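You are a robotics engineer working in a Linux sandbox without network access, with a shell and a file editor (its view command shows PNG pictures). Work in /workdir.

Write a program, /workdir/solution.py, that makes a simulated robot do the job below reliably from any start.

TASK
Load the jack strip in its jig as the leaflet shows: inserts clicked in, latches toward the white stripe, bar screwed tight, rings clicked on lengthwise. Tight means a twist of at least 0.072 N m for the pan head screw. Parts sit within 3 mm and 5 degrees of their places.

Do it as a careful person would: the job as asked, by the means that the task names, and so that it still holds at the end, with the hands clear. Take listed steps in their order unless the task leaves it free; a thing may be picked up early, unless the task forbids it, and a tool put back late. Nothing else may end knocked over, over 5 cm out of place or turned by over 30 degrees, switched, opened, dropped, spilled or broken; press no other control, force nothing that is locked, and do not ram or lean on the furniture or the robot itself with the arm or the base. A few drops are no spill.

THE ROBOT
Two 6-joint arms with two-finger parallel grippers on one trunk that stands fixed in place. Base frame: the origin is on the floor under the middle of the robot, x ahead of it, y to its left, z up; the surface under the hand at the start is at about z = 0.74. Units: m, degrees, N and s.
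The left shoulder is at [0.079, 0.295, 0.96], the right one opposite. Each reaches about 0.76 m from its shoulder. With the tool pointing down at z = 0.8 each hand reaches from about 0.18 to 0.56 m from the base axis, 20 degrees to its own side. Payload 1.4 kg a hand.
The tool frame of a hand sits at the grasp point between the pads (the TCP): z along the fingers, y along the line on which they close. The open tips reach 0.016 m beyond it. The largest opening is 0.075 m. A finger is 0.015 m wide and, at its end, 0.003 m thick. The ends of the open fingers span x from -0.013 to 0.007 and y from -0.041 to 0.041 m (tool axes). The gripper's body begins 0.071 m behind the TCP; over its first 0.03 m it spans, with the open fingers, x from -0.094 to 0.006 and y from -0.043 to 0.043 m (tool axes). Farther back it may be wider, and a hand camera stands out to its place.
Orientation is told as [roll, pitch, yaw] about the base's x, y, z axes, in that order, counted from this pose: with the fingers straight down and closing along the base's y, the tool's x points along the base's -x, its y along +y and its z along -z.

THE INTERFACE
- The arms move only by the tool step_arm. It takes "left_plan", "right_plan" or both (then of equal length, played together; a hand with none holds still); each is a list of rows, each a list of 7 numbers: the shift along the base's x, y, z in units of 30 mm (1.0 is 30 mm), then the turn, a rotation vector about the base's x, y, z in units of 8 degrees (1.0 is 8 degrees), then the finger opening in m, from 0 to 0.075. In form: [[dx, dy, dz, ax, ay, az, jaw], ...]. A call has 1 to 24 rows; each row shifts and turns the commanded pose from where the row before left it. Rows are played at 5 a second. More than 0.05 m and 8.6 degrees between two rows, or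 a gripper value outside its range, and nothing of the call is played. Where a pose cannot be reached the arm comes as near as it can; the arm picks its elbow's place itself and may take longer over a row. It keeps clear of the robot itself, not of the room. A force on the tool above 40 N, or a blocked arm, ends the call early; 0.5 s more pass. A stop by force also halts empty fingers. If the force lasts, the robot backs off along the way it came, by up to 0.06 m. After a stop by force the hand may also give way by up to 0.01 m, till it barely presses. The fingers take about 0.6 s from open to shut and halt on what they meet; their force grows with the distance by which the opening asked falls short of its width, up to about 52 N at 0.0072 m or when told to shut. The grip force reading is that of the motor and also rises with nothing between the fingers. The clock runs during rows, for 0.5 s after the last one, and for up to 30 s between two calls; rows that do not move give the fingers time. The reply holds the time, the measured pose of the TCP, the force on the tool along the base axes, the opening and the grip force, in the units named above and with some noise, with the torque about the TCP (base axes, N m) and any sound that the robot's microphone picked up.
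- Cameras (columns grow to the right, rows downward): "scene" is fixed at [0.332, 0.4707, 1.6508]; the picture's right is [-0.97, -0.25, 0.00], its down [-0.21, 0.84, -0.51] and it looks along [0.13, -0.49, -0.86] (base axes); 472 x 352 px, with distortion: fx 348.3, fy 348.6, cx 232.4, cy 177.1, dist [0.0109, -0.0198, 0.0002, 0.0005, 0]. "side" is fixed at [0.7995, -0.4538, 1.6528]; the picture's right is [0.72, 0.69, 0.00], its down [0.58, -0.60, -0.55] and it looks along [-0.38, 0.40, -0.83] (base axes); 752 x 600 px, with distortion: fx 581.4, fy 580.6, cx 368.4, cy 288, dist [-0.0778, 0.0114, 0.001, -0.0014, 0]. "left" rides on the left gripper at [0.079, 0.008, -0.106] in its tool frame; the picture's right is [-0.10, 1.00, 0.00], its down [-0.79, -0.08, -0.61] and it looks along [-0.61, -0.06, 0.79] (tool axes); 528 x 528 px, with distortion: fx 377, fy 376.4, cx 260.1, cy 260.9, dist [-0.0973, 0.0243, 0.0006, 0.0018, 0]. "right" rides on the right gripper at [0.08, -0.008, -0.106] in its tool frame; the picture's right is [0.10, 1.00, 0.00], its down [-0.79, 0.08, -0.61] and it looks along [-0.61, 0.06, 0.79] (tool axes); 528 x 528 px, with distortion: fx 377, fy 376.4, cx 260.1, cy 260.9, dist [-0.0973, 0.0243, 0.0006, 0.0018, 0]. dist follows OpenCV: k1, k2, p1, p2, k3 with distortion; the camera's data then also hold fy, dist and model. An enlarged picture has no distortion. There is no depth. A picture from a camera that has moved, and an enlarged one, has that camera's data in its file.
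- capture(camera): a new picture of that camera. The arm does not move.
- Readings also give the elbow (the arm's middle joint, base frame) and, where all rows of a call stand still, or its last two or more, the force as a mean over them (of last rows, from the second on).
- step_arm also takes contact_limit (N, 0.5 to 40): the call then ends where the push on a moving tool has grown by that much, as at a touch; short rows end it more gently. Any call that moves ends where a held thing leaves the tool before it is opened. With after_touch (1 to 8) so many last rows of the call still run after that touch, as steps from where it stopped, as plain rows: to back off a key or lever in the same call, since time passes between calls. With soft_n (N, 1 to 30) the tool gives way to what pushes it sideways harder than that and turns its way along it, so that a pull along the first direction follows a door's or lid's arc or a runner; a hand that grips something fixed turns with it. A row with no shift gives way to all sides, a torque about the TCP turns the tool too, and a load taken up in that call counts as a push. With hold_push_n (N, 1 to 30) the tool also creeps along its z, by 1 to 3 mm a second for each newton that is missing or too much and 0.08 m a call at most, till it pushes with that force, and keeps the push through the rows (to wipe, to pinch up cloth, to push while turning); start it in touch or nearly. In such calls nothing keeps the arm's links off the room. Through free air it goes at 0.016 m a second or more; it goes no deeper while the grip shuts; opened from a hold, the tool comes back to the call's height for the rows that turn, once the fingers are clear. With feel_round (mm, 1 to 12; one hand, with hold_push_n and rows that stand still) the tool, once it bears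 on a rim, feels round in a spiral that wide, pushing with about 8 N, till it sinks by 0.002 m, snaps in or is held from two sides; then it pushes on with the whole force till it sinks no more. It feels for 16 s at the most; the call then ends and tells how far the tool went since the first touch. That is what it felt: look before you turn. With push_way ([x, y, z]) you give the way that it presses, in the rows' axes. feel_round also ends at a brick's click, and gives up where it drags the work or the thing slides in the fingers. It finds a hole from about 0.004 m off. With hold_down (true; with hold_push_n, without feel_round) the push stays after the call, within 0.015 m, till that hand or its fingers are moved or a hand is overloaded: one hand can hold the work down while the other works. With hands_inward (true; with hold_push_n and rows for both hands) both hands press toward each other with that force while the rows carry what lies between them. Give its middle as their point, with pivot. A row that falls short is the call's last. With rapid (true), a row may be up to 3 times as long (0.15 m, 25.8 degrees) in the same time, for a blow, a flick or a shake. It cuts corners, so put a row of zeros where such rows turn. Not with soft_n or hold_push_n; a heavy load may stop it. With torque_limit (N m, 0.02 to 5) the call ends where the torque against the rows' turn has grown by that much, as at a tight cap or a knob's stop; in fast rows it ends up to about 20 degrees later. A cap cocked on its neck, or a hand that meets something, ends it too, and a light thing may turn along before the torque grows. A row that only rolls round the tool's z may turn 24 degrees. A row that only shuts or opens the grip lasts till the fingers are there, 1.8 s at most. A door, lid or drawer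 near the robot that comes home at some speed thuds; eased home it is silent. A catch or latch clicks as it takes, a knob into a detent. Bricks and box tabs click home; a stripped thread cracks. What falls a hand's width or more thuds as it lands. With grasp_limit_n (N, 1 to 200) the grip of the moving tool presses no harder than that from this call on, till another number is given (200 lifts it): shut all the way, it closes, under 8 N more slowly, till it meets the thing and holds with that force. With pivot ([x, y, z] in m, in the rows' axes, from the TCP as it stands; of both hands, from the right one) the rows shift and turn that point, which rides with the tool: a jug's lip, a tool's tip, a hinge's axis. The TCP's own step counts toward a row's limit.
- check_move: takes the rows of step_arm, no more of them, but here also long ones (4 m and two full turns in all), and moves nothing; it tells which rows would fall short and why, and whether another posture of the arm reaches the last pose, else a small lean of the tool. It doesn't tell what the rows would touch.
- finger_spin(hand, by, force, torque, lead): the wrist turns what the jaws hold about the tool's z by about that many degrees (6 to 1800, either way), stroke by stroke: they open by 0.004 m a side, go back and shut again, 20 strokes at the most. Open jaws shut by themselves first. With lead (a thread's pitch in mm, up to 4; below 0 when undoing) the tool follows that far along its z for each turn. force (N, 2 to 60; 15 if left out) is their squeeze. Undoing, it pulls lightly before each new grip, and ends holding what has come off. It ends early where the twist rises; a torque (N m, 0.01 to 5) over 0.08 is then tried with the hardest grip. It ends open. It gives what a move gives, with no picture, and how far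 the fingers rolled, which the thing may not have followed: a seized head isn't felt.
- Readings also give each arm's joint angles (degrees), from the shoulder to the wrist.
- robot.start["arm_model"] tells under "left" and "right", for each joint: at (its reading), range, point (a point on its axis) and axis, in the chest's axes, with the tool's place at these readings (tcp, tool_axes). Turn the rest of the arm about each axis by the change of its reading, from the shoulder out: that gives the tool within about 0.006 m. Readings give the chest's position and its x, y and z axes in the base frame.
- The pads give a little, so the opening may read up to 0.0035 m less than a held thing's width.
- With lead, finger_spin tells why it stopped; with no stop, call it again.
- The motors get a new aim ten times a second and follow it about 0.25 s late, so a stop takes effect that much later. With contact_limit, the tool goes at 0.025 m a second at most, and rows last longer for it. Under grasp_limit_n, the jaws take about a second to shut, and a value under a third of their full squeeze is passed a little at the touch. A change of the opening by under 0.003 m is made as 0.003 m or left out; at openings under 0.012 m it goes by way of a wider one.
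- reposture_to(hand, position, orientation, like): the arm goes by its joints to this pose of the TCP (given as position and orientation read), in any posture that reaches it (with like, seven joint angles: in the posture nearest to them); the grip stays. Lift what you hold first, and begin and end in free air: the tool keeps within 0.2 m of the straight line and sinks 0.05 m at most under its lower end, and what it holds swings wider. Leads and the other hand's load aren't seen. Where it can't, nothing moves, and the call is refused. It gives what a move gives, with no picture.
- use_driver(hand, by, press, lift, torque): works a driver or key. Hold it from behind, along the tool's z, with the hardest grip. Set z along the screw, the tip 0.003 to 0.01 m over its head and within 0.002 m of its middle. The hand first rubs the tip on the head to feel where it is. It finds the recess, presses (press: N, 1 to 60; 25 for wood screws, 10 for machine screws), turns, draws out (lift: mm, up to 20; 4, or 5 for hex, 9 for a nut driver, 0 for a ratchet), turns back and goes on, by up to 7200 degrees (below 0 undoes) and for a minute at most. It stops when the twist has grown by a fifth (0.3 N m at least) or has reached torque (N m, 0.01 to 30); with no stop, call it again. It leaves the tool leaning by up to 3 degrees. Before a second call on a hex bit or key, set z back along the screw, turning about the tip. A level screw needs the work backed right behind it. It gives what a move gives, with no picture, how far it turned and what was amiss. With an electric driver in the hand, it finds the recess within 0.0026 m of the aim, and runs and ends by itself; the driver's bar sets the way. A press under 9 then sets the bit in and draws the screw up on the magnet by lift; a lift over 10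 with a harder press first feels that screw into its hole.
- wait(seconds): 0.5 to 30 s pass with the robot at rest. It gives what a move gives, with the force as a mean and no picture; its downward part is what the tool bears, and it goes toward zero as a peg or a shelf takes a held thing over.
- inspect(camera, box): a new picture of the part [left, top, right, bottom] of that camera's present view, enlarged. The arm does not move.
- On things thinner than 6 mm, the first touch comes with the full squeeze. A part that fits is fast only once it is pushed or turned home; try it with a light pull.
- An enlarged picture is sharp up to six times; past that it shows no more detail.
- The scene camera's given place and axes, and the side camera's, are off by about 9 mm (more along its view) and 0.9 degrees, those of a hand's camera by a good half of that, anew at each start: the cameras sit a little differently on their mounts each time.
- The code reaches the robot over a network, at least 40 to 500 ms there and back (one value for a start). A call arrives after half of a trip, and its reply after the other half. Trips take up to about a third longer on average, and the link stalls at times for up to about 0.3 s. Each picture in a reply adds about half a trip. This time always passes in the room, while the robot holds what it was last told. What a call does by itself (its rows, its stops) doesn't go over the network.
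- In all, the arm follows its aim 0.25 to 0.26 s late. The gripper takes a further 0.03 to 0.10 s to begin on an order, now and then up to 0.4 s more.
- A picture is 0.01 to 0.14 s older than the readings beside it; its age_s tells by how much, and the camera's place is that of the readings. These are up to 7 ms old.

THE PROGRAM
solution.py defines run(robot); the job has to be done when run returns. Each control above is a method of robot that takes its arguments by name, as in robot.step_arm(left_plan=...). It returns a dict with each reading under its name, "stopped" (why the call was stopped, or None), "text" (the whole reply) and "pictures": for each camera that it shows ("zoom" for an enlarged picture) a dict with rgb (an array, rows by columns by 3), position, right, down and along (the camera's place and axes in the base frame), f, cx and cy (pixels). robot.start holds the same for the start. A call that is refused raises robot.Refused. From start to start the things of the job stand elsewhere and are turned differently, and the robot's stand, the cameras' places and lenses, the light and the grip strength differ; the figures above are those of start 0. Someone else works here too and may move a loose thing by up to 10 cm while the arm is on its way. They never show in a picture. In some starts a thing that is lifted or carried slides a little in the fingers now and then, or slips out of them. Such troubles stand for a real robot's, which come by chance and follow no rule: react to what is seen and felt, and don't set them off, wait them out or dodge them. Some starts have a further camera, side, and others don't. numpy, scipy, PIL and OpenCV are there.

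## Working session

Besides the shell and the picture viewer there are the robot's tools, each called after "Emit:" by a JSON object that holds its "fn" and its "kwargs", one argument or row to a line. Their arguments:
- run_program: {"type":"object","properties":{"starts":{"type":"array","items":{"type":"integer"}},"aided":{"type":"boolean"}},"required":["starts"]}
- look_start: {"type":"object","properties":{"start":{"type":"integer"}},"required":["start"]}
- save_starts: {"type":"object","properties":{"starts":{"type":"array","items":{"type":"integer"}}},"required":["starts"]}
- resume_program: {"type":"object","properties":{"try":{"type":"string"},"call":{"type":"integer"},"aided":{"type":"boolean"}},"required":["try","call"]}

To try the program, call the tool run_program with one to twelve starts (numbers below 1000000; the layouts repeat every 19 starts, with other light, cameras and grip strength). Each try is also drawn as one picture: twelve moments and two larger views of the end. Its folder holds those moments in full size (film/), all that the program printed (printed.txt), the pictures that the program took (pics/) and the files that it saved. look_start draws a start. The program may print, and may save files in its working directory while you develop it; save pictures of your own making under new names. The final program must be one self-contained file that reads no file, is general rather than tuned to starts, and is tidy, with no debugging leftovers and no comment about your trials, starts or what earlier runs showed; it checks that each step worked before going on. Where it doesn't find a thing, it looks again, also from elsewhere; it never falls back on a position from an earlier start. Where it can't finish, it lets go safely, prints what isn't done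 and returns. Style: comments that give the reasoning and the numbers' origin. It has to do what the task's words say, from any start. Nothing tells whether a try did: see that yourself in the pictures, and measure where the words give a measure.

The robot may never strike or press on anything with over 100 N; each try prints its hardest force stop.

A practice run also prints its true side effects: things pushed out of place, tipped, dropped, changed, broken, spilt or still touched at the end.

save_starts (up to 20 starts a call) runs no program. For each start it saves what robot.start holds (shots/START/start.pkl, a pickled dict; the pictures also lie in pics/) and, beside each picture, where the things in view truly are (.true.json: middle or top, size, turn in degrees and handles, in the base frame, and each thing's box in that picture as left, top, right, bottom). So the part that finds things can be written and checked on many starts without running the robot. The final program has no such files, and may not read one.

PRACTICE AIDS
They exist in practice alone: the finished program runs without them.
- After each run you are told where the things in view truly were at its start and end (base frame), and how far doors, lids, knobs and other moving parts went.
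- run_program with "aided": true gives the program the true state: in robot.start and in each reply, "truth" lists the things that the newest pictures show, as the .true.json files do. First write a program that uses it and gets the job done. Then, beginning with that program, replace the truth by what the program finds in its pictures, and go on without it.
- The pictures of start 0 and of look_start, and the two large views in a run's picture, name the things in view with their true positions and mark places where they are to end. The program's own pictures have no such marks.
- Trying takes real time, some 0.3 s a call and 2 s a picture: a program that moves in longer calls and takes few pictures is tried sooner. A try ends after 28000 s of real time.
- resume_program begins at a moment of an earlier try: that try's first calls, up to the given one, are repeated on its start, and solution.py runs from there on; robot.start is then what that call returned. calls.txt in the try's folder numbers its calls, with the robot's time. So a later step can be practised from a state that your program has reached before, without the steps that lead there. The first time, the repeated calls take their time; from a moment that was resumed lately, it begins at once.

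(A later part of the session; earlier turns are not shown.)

```bash
cd /workdir && cat src/80_plans.py src/85_hands.py
```

```text
# ---------------------------------------------------------------------------
# Planning: which hand takes a thing, how, and where it sets it down
# ---------------------------------------------------------------------------

HOVER = 25 * MM   # a hand takes its close looks from this far above where it grips or lets go
REGRIP = 8.0      # what setting a thing down on its way costs, in the units of Grips.costs


def grip_sites(kind):
    """A point of the thing, the hand's yaws, the width there, the point's x and z in the tool's frame, a cost."""
    if kind == "bar":   # held anywhere but at its middle, it droops
        return [((0, 0, 7), (90,), 16.1, (0, 12), 0)]
    if kind == "ring":
        return [((0, 0, 30), (0,), 12, (0, 10), 0), ((0, 0, 22), (90,), 30, (0, 12), 4)]
    if kind == "screw":   # the jaws spit out a head that is less than 3 mm inside the pads' edges
        places = ((0, 10), 0), ((2.5, 11.2), 1), ((-3, 11.2), 1), ((0, 12), 4), ((3.3, 12.4), 7), ((-4, 12.4), 7)
        return [((0, 0, SCREW_SHANK + 2), (0,), 9, place, cost) for place, cost in places]
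    if kind == "white":
        return [((0, 0, 28.5), (0, 90, 180, -90), 9.4, (0, 12), 1),
                ((0, 0, 15), (90, -90), 21, (0, 12), 0), ((0, 0, 15), (0, 180), 16.4, (0, 12), 0)]
    top = INSERT_TOPS[kind]
    return [((0, 0, top - 5), (90, -90), 21, (0, 12), 0), ((0, 0, top - 2.5), (90, -90), 21, (0, 12), 2.5),
            ((0, 0, top - 8), (0, 180), 16.4, (0, 12), 0)]


class Grips:
    """All the ways in which a hand can hold one kind of thing."""

    def __init__(self, kind):
        ways = [(shift(*np.multiply(point, MM)) @ facing(yaw, tilt) @ shift(-x * MM, 0, -z * MM), width * MM, cost)
                for point, yaws, width, (x, z), cost in grip_sites(kind)
                for yaw in yaws for tilt in range(-180, 180, 5)]
        self.frames, self.widths, self.dislikes = map(np.array, zip(*ways))
        symmetry = {"bar": 180, "ring": 180, "screw": 15}.get(kind, 360)
        self.alike = np.array([spin(Z, yaw) for yaw in range(0, 360, symmetry)])
        self.headroom = HOVER   # the arm has to reach this much higher too

    def only(self, frame, width):
        """The one grip in which the thing is held now. It is a little off the planned one, so less has to do."""
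        grips = copy.copy(self)
        grips.frames, grips.widths, grips.dislikes = frame[None], np.array([width]), np.zeros(1)
        grips.headroom = HOVER / 2
        return grips

    def costs(self, arm, ground, frames, spare):
        """For each frame of the thing and each grip: the cost, and the tool's frame. The jaws open spare a side."""
        tools = np.array(frames)[:, None, None] @ self.alike @ self.frames[:, None]
        lean = np.degrees(np.arccos(np.clip(-tools[..., 2, 2], -1, 1)))
        costs = np.where((lean < 62) & (abs(tools[..., 2, 1]) < 0.35), (lean / 30) ** 2, np.inf)
        costs += 30 * abs(tools[..., 2, 1])
        # From low down the camera sees glare, and tells distances along the bench badly.
        elevation = np.degrees(np.arcsin(tools[..., 2, :3] @ unit(arm.mount[:3, 3])))
        costs += (np.maximum(25 - elevation, 0) / 7) ** 2
        for rise in (0, self.headroom):
            open_ = np.isfinite(costs)
            if open_.any():
                slack = arm.postures(shift(z=rise) @ tools[open_])[1]
                strain = (np.maximum(12 - slack, 0) / 6) ** 2 + (np.maximum(8 - slack, 0) / 2.5) ** 2
                costs[open_] += np.where(slack > 1, strain, np.inf)
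        for width in np.unique(self.widths):
            open_ = np.isfinite(costs) & (self.widths == width)[:, None]
            if open_.any():
                rooms = ground.room(tools[open_], hand_cloud(arm, width - MM, width + 2 * spare), [0, 2, 5]) / MM
                costs[open_] += np.where(rooms[0] > -4, (2, 0.4, 0.15) @ np.clip(-rooms, 0, 8), np.inf)
        best = costs.argmin(-1)
        return costs.min(-1), np.take_along_axis(tools, best[..., None, None, None], 2)[:, :, 0]


GRIPS = {kind: Grips(kind) for kind in (*INSERT_TOPS, "bar", "ring", "screw")}
ROOMY, SNUG = 6 * MM, 3 * MM   # how far each jaw stands off a thing on the table, and in the strip


class Route:
    """The cheapest way to get a thing to its seat, if need be by way of stops where it is gripped anew."""

    def __init__(self, arms, ground, kind, seat, stops):
        self.arms, self.ground, self.grips, self.shape = arms, ground, GRIPS[kind], SHAPES[kind]
        self.seat, self.stops = seat, list(stops)
        seating = [self.grips.costs(arm, ground, [seat], SNUG)[0][0] for arm in arms]
        self.onward = 2 * np.array(seating) + self.grips.dislikes   # by arm and grip; the seat matters most
        if self.stops:
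            stopping = np.stack([self.grips.costs(arm, ground, stops, ROOMY)[0] for arm in arms], 1)
            for _ in range(3):
                self.from_stops = (stopping + self.onward).min((1, 2)) + REGRIP
                by_stops = (stopping + self.from_stops[:, None, None]).min(0) + self.grips.dislikes
                self.onward = np.minimum(self.onward, by_stops)

    def taking(self, frame):
        """Cost, arm, tool frame and width of the best grip on the thing where it lies."""
        # Far from the strip a thing may seem to lie some millimetres too low, and the table with it.
        sunk = shift(z=min(carry(frame, self.shape.points)[:, 2].min() - TABLE, 0))
        choices = []
        for arm, onward in zip(self.arms, self.onward):
            costs, tools = self.grips.costs(arm, self.ground, [inverse(sunk) @ frame], ROOMY)
            costs = costs[0] + onward
            choices.append((costs.min(), arm, sunk @ tools[0, costs.argmin()], self.grips.widths[costs.argmin()]))
        return min(choices, key=lambda choice: choice[0])

    def leaving(self, arm, hold, width, regrip):
        """The cost and the frame of the best place for a thing that is held so, and whether that is its seat."""
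        grips = self.grips.only(inverse(hold), width)
        costs, tools = grips.costs(arm, self.ground, [self.seat], SNUG)
        choices = [(np.inf if regrip else 2 * costs[0, 0], tools[0, 0] @ hold, True)]
        if self.stops:
            costs, tools = grips.costs(arm, self.ground, self.stops, ROOMY)
            costs = costs[:, 0] + np.minimum(self.from_stops, 1000)
            choices.append((costs.min(), tools[costs.argmin(), 0] @ hold, False))
        log('leaving', [c[0] for c in choices])  #DEV
        return min(choices, key=lambda choice: choice[0])


# ---------------------------------------------------------------------------
# Handling: picking up, lining up, setting down
# ---------------------------------------------------------------------------

PAD_GIVE = 4.2 * MM  # the opening reads up to 3.5 mm less than a held thing's width
HEAD = 9 * MM        # the width of a screw's head
IN_HOLE = spread((0.4, 0.4, 1), (8, 8, 1))   # how loose a screw stands in a hole


def along_axes(frame, deviations):
    """The covariance for standard deviations along and about a frame's axes."""
    axes = np.kron(np.eye(2), frame[:3, :3])
    return axes @ np.diag(deviations ** 2) @ axes.T


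def pieces_of(things, origin):
    """The pieces of several things, as seen from one frame."""
    return [Piece(carry(inverse(origin) @ frame, piece.points) / MM, PAINTS[piece.paint])
            for shape, frame in things for piece in shape.pieces]


def settled(picture, thing, guess, loose, others):
    """The best of several fits that start along the line on which a picture tells the least."""
    way = guess[:3, 1] if thing.kind == "bar" else unit(guess[:3, 3] - picture.eye)
    return max((Fit(picture, thing.shape, shift(*step * MM * way) @ guess, loose, others, (12, 6, 3))
                for step in (-4, -2, 0, 2, 4)), key=lambda fit: fit.score)


def leaning(picture, thing, guess, degrees, loose, others):
    """The best fit of a thing that may lean any way by some degrees and be 4 mm off."""
    steps = np.radians(np.linspace(-degrees, degrees, 5))
    guesses = [guess @ pose(turn([about_x, about_y, 0])) for about_x in steps for about_y in steps]
    return best_fit(picture, thing.shape, guesses, picture.span(guess[:3, 3], 4 * MM), loose, others, tries=5)


def between_pads(picture, thing, tool, hold, others):
    """The likeliest fit of a thing that was last known to be held so."""
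    guess, round_ = tool @ hold, thing.kind == "screw"
    loose = along_axes(tool, spread((2, 0.7, 2), 6 if round_ else (2, 4, 2)))
    if thing.kind == "bar":   # the flat pads tell the roll of so thin a thing better than pictures do
        loose = along_axes(guess, spread((0.7, 2, 2), (4, 0.05, 2)))
    slid = slide(picture, thing.shape, guess, picture.span(guess[:3, 3], 8 * MM), others)[0]
    fits = [settled(picture, thing, start, loose, others) for start in (guess, slid)]
    if max(fit.score for fit in fits) < 0.55 and thing.kind != "bar":
        fits.append(leaning(picture, thing, guess, 14, loose, others))
    # Flat faces seldom swivel, and a false swivel of 14 degrees can gain 0.1 by hiding faint edges.
    per_radian = 0.1 if round_ else 0.5
    return max(fits, key=lambda fit: fit.score - per_radian * np.linalg.norm(gap(fit.frame, guess)[3:]))


class Hands(Bench):
    # --- close looks

    def close_up(self, arm, thing, extra):
        if self.held:
            self.check_grip(self.busy)
            self.held.frame = self.busy.tool @ self.hold
        picture = arm.look(thing.middle, thing.shape.size + extra)
        if arm is self.watcher:
            picture.blinds.append((make_hand(self.busy.opening), self.busy.tool))
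        return picture

    def tie(self, arm, thing, extra=0.06):
        """Ties the arm to the strip by a picture of what is round a thing. Returns that picture."""
        picture, shape = self.close_up(arm, thing, extra), self.strip.shape
        # The strip's play in its jig looks like a roll of a degree or more, so the calibration's roll is kept.
        others, loose = self.others(self.strip), spread(3, (0.3, 0.02, 0.3))
        fit = Fit(picture, shape, np.eye(4), loose, others, (24, 10, 4))
        if fit.score < CLEAR:
            wider = best_fit(picture, shape, [np.eye(4)], picture.span(thing.middle, 8 * MM), loose, others)
            fit = max(fit, wider, key=lambda fit: fit.score)
        # The long edges match anywhere along the strip, so the short ones get their chance further on.
        fit = max([fit] + [Fit(picture, shape, np.eye(4), loose, others, start=fit.frame @ shift(y=along * MM))
                           for along in (-7, -3, 3, 7)],
                  key=lambda fit: fit.score - 3 * abs(fit.frame[1, 3]))
        noted('tie', picture, 'strip', fit.frame, fit.score, others, moved=str(gap(fit.frame @ thing.frame, thing.frame)[:3] * 1e3))  #DEV
        if fit.score > FAINT:
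            arm.anchor(fit.frame)
            picture.camera = inverse(fit.frame) @ picture.camera
            picture.blinds = [(shape, inverse(fit.frame) @ frame) for shape, frame in picture.blinds]
            numbered(arm, DEV['pics'][picture.number]['data'], picture)  #DEV
        return picture

    def spot_holder(self, arm, holder):
        """Measures a holder and what stands in it as one: together they tell their distance much better."""
        group = [thing for thing in self.things if holder in (thing, thing.base)]
        whole = copy.copy(holder)
        whole.shape = Shape(pieces_of(group, holder.frame))
        picture, others = self.close_up(arm, holder, 0.01), self.others(*group)
        guesses = [shift(*step * MM * unit(holder.middle - picture.eye)) @ holder.frame for step in range(-12, 13, 6)]
        fit = best_fit(picture, whole.shape, guesses, picture.span(holder.middle, 12 * MM), at_rest(6, 3), others)
        fit = settled(picture, whole, fit.frame, at_rest(4, 3), others)
        noted('holder', picture, holder.kind, fit.frame, fit.score, others, moved=str(gap(fit.frame, holder.frame) * U))  #DEV
        if convincing(fit, holder):
            change = fit.frame @ inverse(holder.frame)
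            for thing in group:
                thing.frame = change @ thing.frame

    def spot(self, arm, thing):
        """Measures anew a thing that should be near where it is known to be. Tells whether it is."""
        others = self.others(thing)
        if thing.base not in (None, self.strip):
            self.spot_holder(arm, thing.base)
        picture = self.tie(arm, thing) if thing.base is self.strip else None
        if picture is None or thing.kind == "screw":
            picture = self.close_up(arm, thing, 0.01 if thing.base else min(2 * thing.shape.size, 0.06))
        if thing.kind == "bar":
            fit = settled(picture, thing, thing.frame, spread((3, 3, 1), (1, 1, 1)), others)
        elif thing.kind == "screw" and thing.base:
            fit = leaning(picture, thing, thing.frame, 12, IN_HOLE, others)
        elif thing.base:
            fit = Fit(picture, thing.shape, thing.frame, spread(0.7, 2), others, (16, 8, 4))
        else:
            loose = at_rest(4, 10, thing.askew)
            fit = best_fit(picture, thing.shape, [thing.frame], picture.span(thing.middle, 15 * MM), loose, others)
            fit = settled(picture, thing, fit.frame, loose, others)
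        noted('spot', picture, thing.kind, fit.frame, fit.score, self.others(thing), moved=str(gap(fit.frame, thing.frame) * U))  #DEV
        if convincing(fit, thing):
            thing.frame = fit.frame
            self.check_latch(picture, thing)
        return convincing(fit, thing)

    def spot_bar(self, arm, bar):
        """Only a view of both ends tells where the bar's middle is."""
        self.vantage(arm, bar.middle, 0.26, (heading(bar.frame) + 90) % 180 - 90)
        picture = self.close_up(arm, bar, 0.06)
        guesses = [bar.frame @ shift(y=along * MM) for along in (-20, -10, 0, 10, 20)]
        fit = best_fit(picture, bar.shape, guesses, 20, at_rest(4, 3), self.others(bar), tries=5)
        noted('bar', picture, 'bar', fit.frame, fit.score, self.others(bar), moved=str(gap(fit.frame, bar.frame) * U))  #DEV
        if convincing(fit, bar):
            bar.frame = fit.frame

    def see_held(self, arm, picture=None):
        """Measures how the thing sits in the fingers, where it may slide or swivel. Tells whether it was seen."""
        thing, others = self.held, self.others(self.held)
        if picture is None or thing.kind == "screw":
            picture = self.close_up(arm, thing, 0.02)
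        tool = picture.camera @ inverse(arm.mount)
        fit = between_pads(picture, thing, tool, self.hold, others)
        noted('held', picture, thing.kind, fit.frame, fit.score, others, moved=str(gap(inverse(tool) @ fit.frame, self.hold) * U), at=str((inverse(tool) @ fit.frame)[:3, 3] * 1e3))  #DEV
        # The grip shows that it is there, so a faint fit will do if it lies where it was expected.
        if convincing(fit, thing) or np.linalg.norm(gap(fit.frame, tool @ self.hold)[:3]) < 10 * MM * fit.score:
            hold = inverse(tool) @ fit.frame
            if thing.kind == "screw":   # a turn about its own axis means nothing
                hold = hold @ spin(Z, np.degrees(gap(self.hold, hold)[3:] @ hold[:3, 2]))
            self.hold = hold
        return convincing(fit, thing)

    def see_knocked(self, arm):
        """Like see_held, for a thing that a knock may have swung far round between the pads."""
        if self.see_held(arm) or self.held.kind == "bar":
            return
        thing, picture, pads = self.held, self.close_up(arm, self.held, 0.04), shift(z=10 * MM)
        guesses = [arm.tool @ pads @ spin(Y, angle) @ inverse(pads) @ self.hold for angle in range(-90, 91, 10)]
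        fit = best_fit(picture, thing.shape, guesses, picture.span(thing.middle, 8 * MM),
                       along_axes(arm.tool, spread((3, 0.7, 3), (2, 8, 2))), self.others(thing), tries=6)
        noted('knocked', picture, thing.kind, fit.frame, fit.score, self.others(thing), moved=str(gap(inverse(arm.tool) @ fit.frame, self.hold) * U))  #DEV
        if fit.score > GOOD:
            self.hold = inverse(arm.tool) @ fit.frame

    def side_view(self, thing):
        """A hand's own camera looks along the bar and the rings, and so tells their place along the strip
        only to 3 mm. This is their fit in a picture by the other hand, which sees them from the side."""
        picture = self.tie(self.watch(thing.middle), thing, max(0.2 - thing.shape.size, 0.02))
        loose = along_axes(spin(Z, yaw_of(self.busy.tool)), spread((3, 0.15, 2), (0.05, 2, 0.2)))
        fit = max((Fit(picture, thing.shape, thing.frame, loose, self.others(thing), (12, 6, 3),
                       shift(y=along * MM) @ thing.frame) for along in (-6, -3, 0, 3, 6)), key=lambda fit: fit.score)
        noted('side', picture, thing.kind, fit.frame, fit.score, self.others(thing), moved=str(gap(fit.frame, thing.frame) * U))  #DEV
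        return fit

    # --- picking up

    def read_latch(self, arm, insert):
        """The latch shows best from the insert's sides."""
        for side in (0, 180):
            self.vantage(arm, insert.middle, 0.17, (heading(insert.frame) + side + 270) % 360 - 180)
            self.spot(arm, insert)

    def hover(self, thing, route):
        """Brings the best hand over a thing and measures it from there. Returns the arm, the grip and its width."""
        for attempt in range(4):   # a close look may change the best grip
            cost, arm, tool, width = route.taking(thing.frame)
            log('take', thing.kind, cost, arm.side, width * 1e3, Rotation.from_matrix(tool[:3, :3] @ FINGERS_DOWN).as_euler('xyz', degrees=True).round())  #DEV
            if np.isinf(cost):
                raise Trouble("no hand can get a grip on it")
            grip = inverse(thing.frame) @ tool
            if thing.kind == "bar":
                self.spot_bar(arm, thing)
                tool = thing.frame @ grip
            self.travel(arm, shift(z=HOVER) @ tool, jaw=width + 2 * ROOMY)
            toppled = thing.kind == "screw" and thing.base is self.strip   # just measured, from better sides
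            if not self.spot(arm, thing) and not toppled:
                self.lose(thing, "it is no longer where it was seen")
            if thing.kind in INSERT_TOPS and thing.sure < 1.5 and not attempt:   # a clear look gives 3 to 5
                self.read_latch(arm, thing)
            elif np.linalg.norm(gap(thing.frame @ grip, tool)[3:]) < 0.3 and arm.reaches([thing.frame @ grip], 0):
                return arm, grip, width
        raise Trouble("it can't be made out well enough")

    def pick(self, thing, route):
        """Takes a thing and lifts it. Tells whether it can be trusted to sit in the fingers as measured."""
        arm, grip, width = self.hover(thing, route)
        tool = thing.frame @ grip
        arm.move(shift(z=10 * MM) @ tool, pace=10)
        arm.correct(tool, pace=5)
        arm.settle(tool, (1.5, 0.8, 1.0) if thing.base else (2.0, 2.0, 1.5))
        if thing.kind == "screw" and thing.base:
            tool = self.pinch_head(arm, thing, tool)
        else:
            self.pinch(arm, tool, width)
        thing.base = None
        self.held, self.width = thing, width
        self.hold = self.squeezed(inverse(arm.tool) @ thing.frame, inverse(grip))
        arm.move(shift(z=HOVER) @ tool, pace=6)
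        # Jaws that stay too wide have caught another part of it, such as a coupler's nut, and may have twisted it.
        return self.see_held(arm) or arm.opening < width

    def pinch_head(self, arm, screw, tool):
        """Jaws that shut 1 mm off its middle tip a standing screw by 7 degrees, and the joints' play is more than
        that. It stays so between the pads, and a hand that leans to make up for it meets the pocket's rim early."""
        toppled = screw.base is self.strip
        highest = tool[2, 3] + 1.2 * MM   # any higher, and the head is left at the pads' very edge
        for attempt in range(5):
            if attempt:
                arm.grip(HEAD + 2 * ROOMY, rest=2)
            # Over its tip, the jaws push a standing screw upright.
            tool = self.centre_on(arm, screw, tool, HEAD_MIDDLE * toppled, highest)
            self.pinch(arm, tool, HEAD)
            if toppled or abs(self.see_screw(arm, screw)[:3, 2] @ arm.tool[:3, 1]) < np.radians(5 + attempt):
                break
        return tool

    def centre_on(self, arm, screw, tool, point, highest):
        """Brings the middle of the jaws over a point of a screw. Returns the tool's frame there."""
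        for _ in range(8):
            if gap(arm.tool, arm.aim)[2] > 2.5 * MM:   # more lag than in free air: the pads bear on wood, and stick
                tool = shift(z=min(arm.tool[2, 3] + 0.5 * MM, highest) - tool[2, 3]) @ tool
                log('RELAX')  #DEV
                arm.move(tool, pace=5)
            tool = tool @ shift(y=carry(inverse(tool) @ self.see_screw(arm, screw), point)[1])
            if abs(carry(inverse(tool), arm.tool[:3, 3])[1]) < 0.4 * MM:
                break
            arm.settle(tool, (1.5, 0.4, 1.0), 2)
        return tool

    def see_screw(self, arm, screw):
        """The frame of a screw that is loose in a hole, as this posture's picture shows it."""
        picture = self.close_up(arm, screw, 0.01)
        fit = leaning(picture, screw, screw.frame, 14, IN_HOLE, self.others(screw))
        noted('head', picture, 'screw', fit.frame, fit.score, self.others(screw), at=str(carry(inverse(arm.tool) @ fit.frame, HEAD_MIDDLE) * 1e3), lean=str(np.degrees((inverse(arm.tool) @ fit.frame)[:2, 2])))  #DEV
        return fit.frame if convincing(fit, screw) else screw.frame

    def check_grip(self, arm):
        if self.held and arm.opening < self.width - PAD_GIVE:
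            self.held.frame = arm.tool @ self.hold
            self.lose(self.held, "it slipped out of the fingers")

    def lose(self, thing, why):
        self.things.remove(thing)
        self.held, self.lost = None, thing
        raise Trouble(why)

    @staticmethod
    def pinch(arm, tool, width):
        """Shuts the jaws on a width; on a small round thing more gently, by aiming only 5 mm inside it."""
        log('at grip', gap(arm.tool, tool) * U)  #DEV
        if np.linalg.norm(gap(arm.tool, tool)[:3]) > 5 * MM:
            raise Trouble("something is in the fingers' way")
        arm.grip(width - 5 * MM if width < 10 * MM else 0, rest=3)
        log('gripped', gap(arm.tool, tool) * U)  #DEV
        if not width - PAD_GIVE < arm.opening < width + 2 * MM:
            raise Trouble("the grip missed it")

    @staticmethod
    def squeezed(hold, planned):
        """The pads centre a thing and turn it flat between them; the rest of its offset stays."""
        return stepped(planned, gap(hold, planned) * (1, 0, 1, 0, 1, 0))

    # --- putting down

    def miss(self, arm, goal, in_view=False):
        """How far the held thing is from a frame over the strip. Where it is in view, its hold is measured anew."""
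        picture = self.tie(arm, self.held)
        if in_view:
            self.see_held(arm, picture)
        if self.held.kind in ("bar", "ring"):
            self.held.frame = arm.tool @ self.hold
            fit = self.side_view(self.held)
            if fit.score > FAINT:
                arm.anchor(shift(*gap(self.held.frame, fit.frame)[:3]))
                self.hold = inverse(arm.tool) @ fit.frame
        log('miss', gap(arm.tool @ self.hold, goal) * U)  #DEV
        return gap(arm.tool @ self.hold, goal)

    def line_up(self, arm, goal, within, in_view):
        """Brings the held thing to a frame over the strip."""
        for _ in range(6):
            if (abs(self.miss(arm, goal, in_view)) < within).all():
                break
            arm.correct(goal @ inverse(self.hold), pace=8)

    def offer(self, arm, target, depth):
        """Holds the thing just over a place on the strip that it enters depth deep."""
        points = np.vstack([hand_cloud(arm, arm.opening), carry(self.hold, self.held.shape.cloud(3 * MM))])
        # The first look is from where even an error of 7 mm would touch nothing.
        high = max(6 * MM - self.ground().room([target @ inverse(self.hold)], points, [7])[0, 0], depth + 10 * MM)
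        degrees = {"screw": 2.5, "bar": (0.6, 1.5, 0.4)}.get(self.held.kind, 0.8)
        arm.clicked = False
        self.travel(arm, shift(z=high) @ target @ inverse(self.hold))
        self.line_up(arm, shift(z=high) @ target, spread((1.2, 1.2, 3), degrees), True)
        arm.rise(depth + 4 * MM - high, pace=5)
        self.line_up(arm, shift(z=depth + 4 * MM) @ target, spread((0.8, 0.8, 2), degrees),
                     self.held.kind not in INSERT_TOPS)   # this low, a post or a neighbour hides an insert

    def land(self, arm, target, depth):
        """Lowers the held thing onto its hole; aiming 5 mm below the rim presses with about 7 N. Returns the miss."""
        for _ in range(3):
            arm.rise(depth - 5 * MM - gap(arm.tool @ self.hold, target)[2], pace=2)
            miss = self.miss(arm, target)
            log('over', miss * U)  #DEV
            if miss[2] < depth + 0.8 * MM or arm.clicked:
                return miss
            if miss[2] > depth + 5 * MM:
                break
            # It can't rest above the rim. So the pictures erred where they tell the least: along the line of sight.
            frame = arm.tool @ self.hold
            sight = frame[:3, 3] - carry(arm.tool, arm.mount[:3, 3])
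            self.hold = inverse(arm.tool) @ shift(*sight * (depth - miss[2]) / sight[2]) @ frame
            arm.rise(miss[2] - depth + 9 * MM, pace=3)
            self.line_up(arm, shift(z=depth + 4 * MM) @ target, spread((0.8, 0.8, 2), 2.5), False)
        raise Trouble("it landed on something")

    def lower(self, arm, target, depth, entered):
        """Lowers the held thing, and works it toward its hole till the miss passes a test. Tells whether it did."""
        miss, nudges = self.land(arm, target, depth), 0
        for _ in range(7):
            if arm.clicked or entered(miss) or nudges == 3:
                break
            way = -miss * (1, 1, 0, 0, 0, 1)
            # Beyond its hole's chamfer, friction holds a thing better than the soft arm can drag it: it has to hop.
            if not nudges and abs(miss[:2]).max() > 0.9 * MM and miss[2] > depth - 0.7 * MM:
                log('HOP')  #DEV
                aim, up = stepped(arm.aim, damped(way)), shift(z=gap(arm.tool, arm.aim)[2] + 7 * MM)
                arm.play(arm.postures([up @ arm.aim, up @ aim, aim])[0], pace=2.5)
            else:
                arm.move(shift(z=-1.5 * MM) @ stepped(arm.aim, way), pace=1)
                nudges += 1
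            miss = self.miss(arm, target)
            log('over', miss * U)  #DEV
        return arm.clicked or entered(miss)

    def set_down(self, arm, target):
        tool = target @ inverse(self.hold)
        self.travel(arm, shift(z=15 * MM) @ tool)
        arm.correct(shift(z=5 * MM) @ tool, pace=10)
        arm.correct(shift(z=-4 * MM) @ tool, pace=3)   # the soft arm presses with about 1.4 N for each millimetre
        self.let_go(arm, ROOMY)

    def let_go(self, arm, spare):
        """Opens the jaws and lifts them clear."""
        if self.held:
            self.held.frame = arm.tool @ self.hold
        self.held = None
        tool = arm.tool
        arm.grip(arm.opening + MM + 2 * spare, rest=2)
        self.back_off(arm, tool)

    @staticmethod
    def back_off(arm, tool):
        arm.correct(shift(z=4 * MM) @ tool, pace=4)
        arm.correct(shift(z=HOVER) @ tool, pace=8)
        arm.reset_aim()
```

```bash
cd /workdir && cat src/50_arm.py src/60_ground.py; cat dev/e25.py; cat build.py
```

```text
# ---------------------------------------------------------------------------
# The arms. The world's frame is the strip's: each arm learns from pictures of
# the strip where it stands and how far its readings are off.
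# ---------------------------------------------------------------------------

TABLE = -28 * MM                # the jig holds the plate this far above the table
TABLE_IN_BASE = 0.74            # from the robot's description
JOINTS = [0, 1, 3, 4, 5, 6]     # the third of the seven angles belongs to no joint
ROW_UNITS = spread(30, 8)
LAG = spread((9, 9, 13), 2)     # a tool that trails its aim by more is held up by something


class Trouble(Exception):
    """A step did not work."""


def squared(frame):
    """A frame whose axes were given with few digits, made square again."""
    return pose(turn(turn_vector(frame[:3, :3])), frame[:3, 3])


def camera_frame(data):
    return squared(pose(np.array([data["right"], data["down"], data["along"]]).T, data["position"]))


def damped(step):
    """Joints that stick and slip make small steps twice as long, so the first 2 mm and 0.6 degrees count half."""
    return step - np.clip(step, -spread(2, 0.6), spread(2, 0.6)) / 2


class Chain:
    """An arm's joints as the robot describes them. Works on stacks of postures and frames."""

    def __init__(self, start, side):
        model = start["arm_model"][side]
        chest = pose(np.array(start["chest axes"]).T, start["chest position"])
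        self.zero = np.radians(model["at"])[JOINTS]
        self.limits = np.radians(model["range"])[JOINTS].T
        self.limits[0, 2] = np.radians(29)   # with a straighter elbow the arm shakes by a centimetre
        self.tool = squared(chest @ pose(np.array(model["tool_axes"]).T, model["tcp"]))
        self.points = carry(chest, model["point"])[JOINTS]
        self.axes = unit(np.array(model["axis"])[JOINTS] @ chest[:3, :3].T)
        self.twists = np.zeros((6, 4, 4))
        self.twists[:, :3, :3] = np.cross(np.eye(3), self.axes[:, None])
        self.twists[:, :3, 3] = np.cross(self.points, self.axes)

    def forward(self, angles):
        """The tool's frames and their Jacobians."""
        frames, axes, points = np.tile(np.eye(4), (len(angles), 1, 1)), [], []
        for twist, axis, point, angle in zip(self.twists, self.axes, self.points, (angles - self.zero).T):
            axes.append(frames[:, :3, :3] @ axis)
            points.append(frames[:, :3, :3] @ point + frames[:, :3, 3])
            angle = angle[:, None, None]
            frames = frames @ (np.eye(4) + np.sin(angle) * twist + (1 - np.cos(angle)) * (twist @ twist))
        frames = frames @ self.tool
        columns = np.concatenate([np.cross(axes, frames[:, :3, 3] - np.array(points)), axes], -1)
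        return frames, np.moveaxis(columns, 0, -1)

    def solve(self, goals, limits):
        """The postures within limits that come nearest to the goals, and whether they reach them."""
        angles = np.tile(np.radians([0.0, 30, 80, 60, 90, 0]), (len(goals), 1))   # hand down, elbow up
        scale = np.array([1, 1, 1, 0.2, 0.2, 0.2])   # a radian counts as the hand's length
        open_ = np.arange(len(goals))
        for _ in range(24):
            if not len(open_):
                break
            now = angles[open_]
            frames, jacobians = self.forward(now)
            misses = (gap(goals[open_], frames) * scale)[..., None]
            slopes = np.swapaxes(jacobians, 1, 2) * scale
            # Damping that grows with the miss keeps the search calm where a goal is out of reach.
            damping = (1e-5 + 0.05 * (misses ** 2).sum(1, keepdims=True)) * np.eye(6)
            for _ in range(2):   # the second time without the joints that would pass their limits
                steps = np.linalg.solve(slopes @ np.swapaxes(slopes, 1, 2) + damping, slopes @ misses)[..., 0]
                slopes *= np.where(steps > 0, now < limits[1], now > limits[0])[..., None]
            steps *= np.minimum(1, 0.5 / (np.abs(steps).max(1, keepdims=True) + 1e-12))
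            angles[open_] = np.clip(now + steps, *limits)
            open_ = open_[np.linalg.norm(misses, axis=(1, 2)) > 0.03 * MM]
        return angles, ~np.isin(np.arange(len(goals)), open_)


class Arm:
    # What is unknown about an arm, with spreads that add up to the errors in the robot's description:
    # the strip's pose in the base frame, the zeros of the joints, and the camera's seat on the hand.
    DOUBTS = np.r_[spread((1000, 1000, 10), (0.4, 0.4, 1000)),
                   np.radians([0.5, 0.5, 0.5, 4, 2, 3]), spread(5, 0.4)]

    def __init__(self, robot, side):
        self.robot, self.side = robot, side
        self.outward = 1 if side == "left" else -1
        self.chain = Chain(robot.start, side)
        self._note(robot.start)
        self.command, self.jaw = self.reading, WIDE_OPEN
        self.clicked = False
        self.lens = robot.start["pictures"][side]
        self.given_mount = inverse(self.reading) @ camera_frame(self.lens)
        self.sightings, self.finger_sighting = [], None
        self.expected = np.r_[0, 0, TABLE_IN_BASE - TABLE, np.zeros(15)]
        self._assume(self.expected)

    # --- where the hand truly is

    def _assume(self, errors):
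        self.errors = errors
        self.stand = inverse(stepped(pose(turn(errors[5] * Z)), np.r_[errors[:5], 0]))
        self.offsets = errors[6:12]
        self.mount = stepped(self.given_mount, errors[12:])

    def _angles(self, read_frame):
        return self.chain.solve(read_frame[None], self.chain.limits + [[-0.3], [0.3]])[0][0]   # soft joints overshoot

    def placed(self, angles):
        """The true tool frames for postures as the motors read them."""
        return self.stand @ self.chain.forward(angles + self.offsets)[0]

    def postures(self, frames):
        """Motor angles for true tool frames, and the degrees left to the nearest limit (below 0: no way)."""
        angles, reached = self.chain.solve(inverse(self.stand) @ np.array(frames), self.chain.limits + self.offsets)
        angles = angles - self.offsets
        slack = np.minimum(angles - self.chain.limits[0], self.chain.limits[1] - angles).min(1)
        return angles, np.where(reached, np.degrees(slack), -90)

    def reaches(self, frames, slack):
        return (self.postures(frames)[1] > slack).all()

    @property
    def tool(self):
        return self.placed(self._angles(self.reading)[None])[0]

    @property
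    def aim(self):
        """Where the tool would be if the soft joints followed their command exactly."""
        return self.placed(self._angles(self.command)[None])[0]

    def anchor(self, error=None):
        """Takes out an error that a picture has shown at this posture; with none, goes back to the calibration."""
        if error is None:
            self._assume(self.errors)
        else:
            self.stand = inverse(error) @ self.stand

    def learn_fingers(self, picture, fit):
        self.finger_sighting = inverse(picture.camera) @ fit.frame
        self._calibrate()

    def learn_strip(self, picture, fit):
        # Play in the joints leaves about 0.7 mm and 0.13 degrees that no calibration explains.
        covariance = np.linalg.inv(fit.weight + np.eye(6)) + np.diag(spread(0.7, 0.13) ** 2)
        self.sightings.append((self._angles(self.reading), inverse(picture.camera) @ fit.frame,
                               np.linalg.inv(np.linalg.cholesky(covariance))))
        if len(self.sightings) == 1:
            strip = inverse(self.stand) @ fit.frame
            self.errors = np.r_[strip[:3, 3], 0, 0, np.arctan2(strip[1, 0], strip[0, 0]), self.errors[6:]]
        self._calibrate()

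    def _calibrate(self):
        def misses(errors):
            self._assume(errors)
            parts = [(errors - self.expected) / self.DOUBTS]
            if self.finger_sighting is not None:   # the fingers are fitted to about 0.3 mm
                parts.append((self.mount @ self.finger_sighting)[:3, 3] / (0.3 * MM))
            if self.sightings:
                angles, strips, scales = map(np.array, zip(*self.sightings))
                parts.append(scales @ gap(self.placed(angles) @ self.mount @ strips, np.eye(4))[..., None])
            return np.concatenate([part.ravel() for part in parts])

        self._assume(least_squares(misses, self.errors, loss="soft_l1", f_scale=2, max_nfev=40).x)
        log('calib', self.side, len(self.sightings), self.errors[:6] * U, np.degrees(self.offsets), self.errors[12:] * U, 'worst', np.abs(misses(self.errors)).max().round(1))  #DEV

    # --- moving

    def _note(self, reply):
        rotation = Rotation.from_euler("xyz", reply[f"{self.side}_orientation"], degrees=True).as_matrix()
        self.reading = pose(rotation @ FINGERS_DOWN, reply[f"{self.side}_position"])
        self.opening = reply[f"{self.side}_opening"]
        self.force = np.array(reply[f"{self.side}_contact_force"])
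        self.reply = reply

    def play(self, angles, jaw=None, pace=40, rest=0, **options):
        """Moves through postures, at most pace mm a row. Tells whether it got to the end."""
        self.jaw = self.jaw if jaw is None else float(np.clip(jaw, 0, WIDE_OPEN))
        rows, angles = [], np.clip(angles, *self.chain.limits)
        # A stretched arm swings its elbow far for a short step, and then shakes: a degree counts as 5 mm.
        swings = np.degrees(abs(np.diff(angles, axis=0, prepend=[self._angles(self.command)]))[:, :3].max(1))
        for frame, swing in zip(self.chain.forward(angles)[0], swings):
            step = gap(frame, self.command)
            length = max(np.linalg.norm(step[:3]) / MM, 5 * swing)
            count = int(max(length / pace, np.linalg.norm(step[3:] / ROW_UNITS[3:]))) + 1
            rows += [[*(step / count / ROW_UNITS).tolist(), self.jaw]] * count
            self.command = frame
        rows += [[0.0] * 6 + [self.jaw]] * rest
        for first in range(0, len(rows), 24):
            self._note(self.robot.step_arm(**{f"{self.side}_plan": rows[first:first + 24]}, **options))
            self.clicked |= "snap" in self.reply["text"]
            trace(self, len(rows), options)  #DEV
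            if self.reply["stopped"] or "out of reach" in self.reply["text"]:
                self.command = self.reading   # a call that ends early leaves the command where the tool is
                return False
        return True

    def move(self, frame, **options):
        """Aims the tool at a true frame, along a straight line."""
        return self.play(self.postures([frame])[0], **options)

    def correct(self, frame, **options):
        """Changes the aim by what the tool lacks to a frame."""
        aim = stepped(self.aim, damped(gap(frame, self.tool)))
        return self.move(stepped(frame, np.clip(gap(aim, frame), -LAG, LAG)), **options)

    def settle(self, frame, within, tries=6):
        """Corrects till the tool is within so many millimetres of a frame, along its own axes."""
        for _ in range(tries):
            if (abs(carry(inverse(frame), self.tool[:3, 3])) < np.multiply(within, MM)).all():
                break
            self.correct(frame, pace=5)

    def rise(self, height, **options):
        return self.move(shift(z=height) @ self.aim, **options)

    def feel_in(self, force):
        """Feels round for a hole below and pushes home. The robot then leaves its command where the
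        tool has got to, or, if it found nothing, 5 mm lower."""
        unfinished = self.move(self.aim, rest=10, hold_push_n=force, push_way=[0, 0, -1], feel_round=3)
        self.command = shift(z=-5 * MM * unfinished) @ self.reading

    def reset_aim(self):
        """Rows only add to the robot's command; this sets it. For use in free air."""
        position, orientation, like = (self.reply[f"{self.side}_{name}"]
                                       for name in ("position", "orientation", "joint angles"))
        self._note(self.reply)
        with contextlib.suppress(self.robot.Refused):   # at the very end of its reach the old command has to do
            reply = self.robot.reposture_to(hand=self.side, position=position, orientation=orientation, like=like)
            self.command = self.reading
            self._note(reply)
            trace(self, 0, 'reset')  #DEV

    def grip(self, jaw, **options):
        return self.move(self.aim, jaw=jaw, **options)

    # --- looking

    def look(self, point=None, width=None, past_fingers=True):
        """A picture about width metres wide at a point, or of the whole view."""
        box = [0, 0, *(np.array(self.lens["rgb"].shape[1::-1]) - 1)]
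        if point is not None:
            seen = carry(inverse(self.tool @ self.mount), point)
            flat = seen[:2] / seen[2]
            flat *= 1 + self.lens["dist"][0] * min(flat @ flat, 1)
            half = np.clip(width / seen[2] * self.lens["f"], box[2] / 6, box[2]) / 2   # sharp up to six times
            middle = np.clip(flat * self.lens["f"] + (self.lens["cx"], self.lens["cy"]), half, np.array(box[2:]) - half)
            box = [*(middle - half), *(middle + half)]
        data = self.robot.inspect(camera=self.side, box=[int(round(edge)) for edge in box])["pictures"]["zoom"]
        self.reading = camera_frame(data) @ inverse(self.given_mount)   # the arm may have crept since
        tool = self.tool
        blinds = [(make_hand(self.opening), tool)] if past_fingers else []
        return numbered(self, data, Picture(data, tool @ self.mount, blinds))  #DEV
        return Picture(data, tool @ self.mount, blinds)


# ---------------------------------------------------------------------------
# Room to move: a map of how high things stand
# ---------------------------------------------------------------------------

class Thing:
    def __init__(self, kind, frame):
        self.kind, self.shape, self.frame = kind, SHAPES[kind], frame
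        self.base = None      # the strip or holder that it sits in
        self.sure = 0.0       # evidence that an insert's latch is on the side that its frame says
        self.askew = False    # it leans on something
        self.done = False

    def __iter__(self):
        return iter((self.shape, self.frame))

    @property
    def middle(self):
        return carry(self.frame, self.shape.middle)


class Ground:
    """The height of what stands on the bench, in cells of a millimetre."""

    CORNER, CELLS = np.array([-0.35, -0.6]), (650, 1200)

    def __init__(self, things, clutter=None):
        self.heights = np.full(self.CELLS, TABLE, np.float32)
        if clutter is not None:
            self.heights[clutter] += 32 * MM   # as thick as a screwdriver's handle
        pieces = [carry(frame, piece.points) for shape, frame in things for piece in shape.pieces]
        known = np.full(self.CELLS, TABLE, np.float32)
        for corners in sorted(pieces, key=lambda corners: corners[:, 2].max()):
            cv2.fillConvexPoly(known, cv2.convexHull(np.stack(self.cells(corners)[::-1], -1)), corners[:, 2].max())
        self.heights = np.maximum(self.heights, known)
        self.widened = {}

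    @classmethod
    def cells(cls, points):
        cells = np.clip(((points[..., :2] - cls.CORNER) / MM).round(), 0, np.array(cls.CELLS) - 1).astype(np.int32)
        return cells[..., 0], cells[..., 1]

    def within(self, margin):
        """The greatest height within margin millimetres of each cell."""
        if margin not in self.widened:
            disc = cv2.getStructuringElement(cv2.MORPH_ELLIPSE, (2 * margin + 1,) * 2)
            self.widened[margin] = cv2.dilate(self.heights, disc)
        return self.widened[margin]

    def room(self, frames, points, margins):
        """For each margin (mm) and frame: how far the points, carried by it, stay above what is near."""
        rooms = []
        for batch in np.array_split(np.asarray(frames, np.float32), len(frames) // 200 + 1):
            carried = points.astype(np.float32) @ np.swapaxes(batch[:, :3, :3], 1, 2) + batch[:, None, :3, 3]
            cells = self.cells(carried)
            rooms.append([(carried[..., 2] - self.within(margin)[cells]).min(1) for margin in margins])
        return np.hstack(rooms)

    def roomiest(self, spots):
        """Of some spots, those farthest from anything first."""
        free = cv2.distanceTransform((self.heights < TABLE + MM).astype(np.uint8), cv2.DIST_L2, 3)
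        return spots[np.argsort(-np.minimum(free[self.cells(spots)], 80), kind="stable")]


def hand_cloud(arm, *openings):
    """Points on the fingers at these openings, on the gripper's body and on the camera."""
    points = [Shape([Piece(block((-94, 6), (-45, 45), (-101, -50)), "black")]).cloud(12 * MM),
              carry(arm.mount, block((-15, 15), (-15, 15), (-25, 5)) * MM)]
    for opening in openings:
        pieces, half = finger_pieces(opening + 1.5 * MM, "black"), opening / MM / 2
        # Behind its pad a finger has a heel that touches things sooner than its looks suggest.
        pads = [Piece(block(xs, (s * half, s * (half + 3.5)), zs), "black")
                for xs, zs in (((-8, 7), (10.5, PAD)), ((-16, 7), (2, 10.5))) for s in (-1, 1)]
        points += [Shape(pads + pieces[:2]).cloud(2.5 * MM), Shape(pieces[2:]).cloud(7 * MM)]
    points = np.vstack(points)
    return points[np.unique((points / MM).round(), axis=0, return_index=True)[1]]


def yaw_of(tool):
    return heading(tool @ pose(FINGERS_DOWN))


def facing(yaw, tilt):
    """The tool's frame at orientation [0, tilt, yaw]. A tilt below 0 lowers the camera."""
    return spin(Z, yaw) @ spin(Y, tilt) @ pose(FINGERS_DOWN)


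class J2(Job):
    tries = 0
    def pinch_head(self, arm, screw, tool):
        for k in range(3):
            t = super().pinch_head(arm, screw, tool)
            if k == 2 or screw.base is self.strip: return t
            log('AGAIN')
            arm.grip(HEAD + 2 * ROOMY, rest=2); arm.move(shift(z=25 * MM) @ tool, pace=10); arm.move(shift(z=10 * MM) @ tool, pace=10)
            arm.correct(tool, pace=5); arm.settle(tool, (1.5, 0.8, 1.0))
    def recover(self, step):
        self.tries += 1
        if self.tries > 3:
            raise RuntimeError('enough')
        super().recover(step)
    def tighten(self, screw, post):
        arm, yaws = self.stroke_yaws(post)
        self.measure_head(arm, screw, post, crosswise(yaws))
def run(robot):
    robot = Recorder(robot); job = J2(robot)
    S = leaflet()
    def step(name): return next(s for s in S if s.name.endswith(name))
    try:
        job.calibrate(); job.survey()
        job.install(step('bar'))
        job.install(step('left screw'))
        job.install(step('right screw'))
    except Exception as trouble:
        print(repr(trouble))
    robot.save(); job.stand_down(); robot.save()
import sys,glob
# build.py [final | dev/eN.py]
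a=sys.argv[1] if len(sys.argv)>1 else ''
t=''.join(open(f).read() for f in sorted(glob.glob('/workdir/src/*.py')))
if a=='final': t=''.join(l for l in t.splitlines(True) if not l.rstrip().endswith('#DEV'))
elif a: t+=open(a).read()
compile(t,'solution.py','exec');open('/workdir/solution.py','w').write(t);print(t.count('\n'),'lines')
## run 030: FINAL build of old/src9 (= old/final_030.py), starts 71-82: 11/12 (76 failed on left screw). Start numbers used 0-82.
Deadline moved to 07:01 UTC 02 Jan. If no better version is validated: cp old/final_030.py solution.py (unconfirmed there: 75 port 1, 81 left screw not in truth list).
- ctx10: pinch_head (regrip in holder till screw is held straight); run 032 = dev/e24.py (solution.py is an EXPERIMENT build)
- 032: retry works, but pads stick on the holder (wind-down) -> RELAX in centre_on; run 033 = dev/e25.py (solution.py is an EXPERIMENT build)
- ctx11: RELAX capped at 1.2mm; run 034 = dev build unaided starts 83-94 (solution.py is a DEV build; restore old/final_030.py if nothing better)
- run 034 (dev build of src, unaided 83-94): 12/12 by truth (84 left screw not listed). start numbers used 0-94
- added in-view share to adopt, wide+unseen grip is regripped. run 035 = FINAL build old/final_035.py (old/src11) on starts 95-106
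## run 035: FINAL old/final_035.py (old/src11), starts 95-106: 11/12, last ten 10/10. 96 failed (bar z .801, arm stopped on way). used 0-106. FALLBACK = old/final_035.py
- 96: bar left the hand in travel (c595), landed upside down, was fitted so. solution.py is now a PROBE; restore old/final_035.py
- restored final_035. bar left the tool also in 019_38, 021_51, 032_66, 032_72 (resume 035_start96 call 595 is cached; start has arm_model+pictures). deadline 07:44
```

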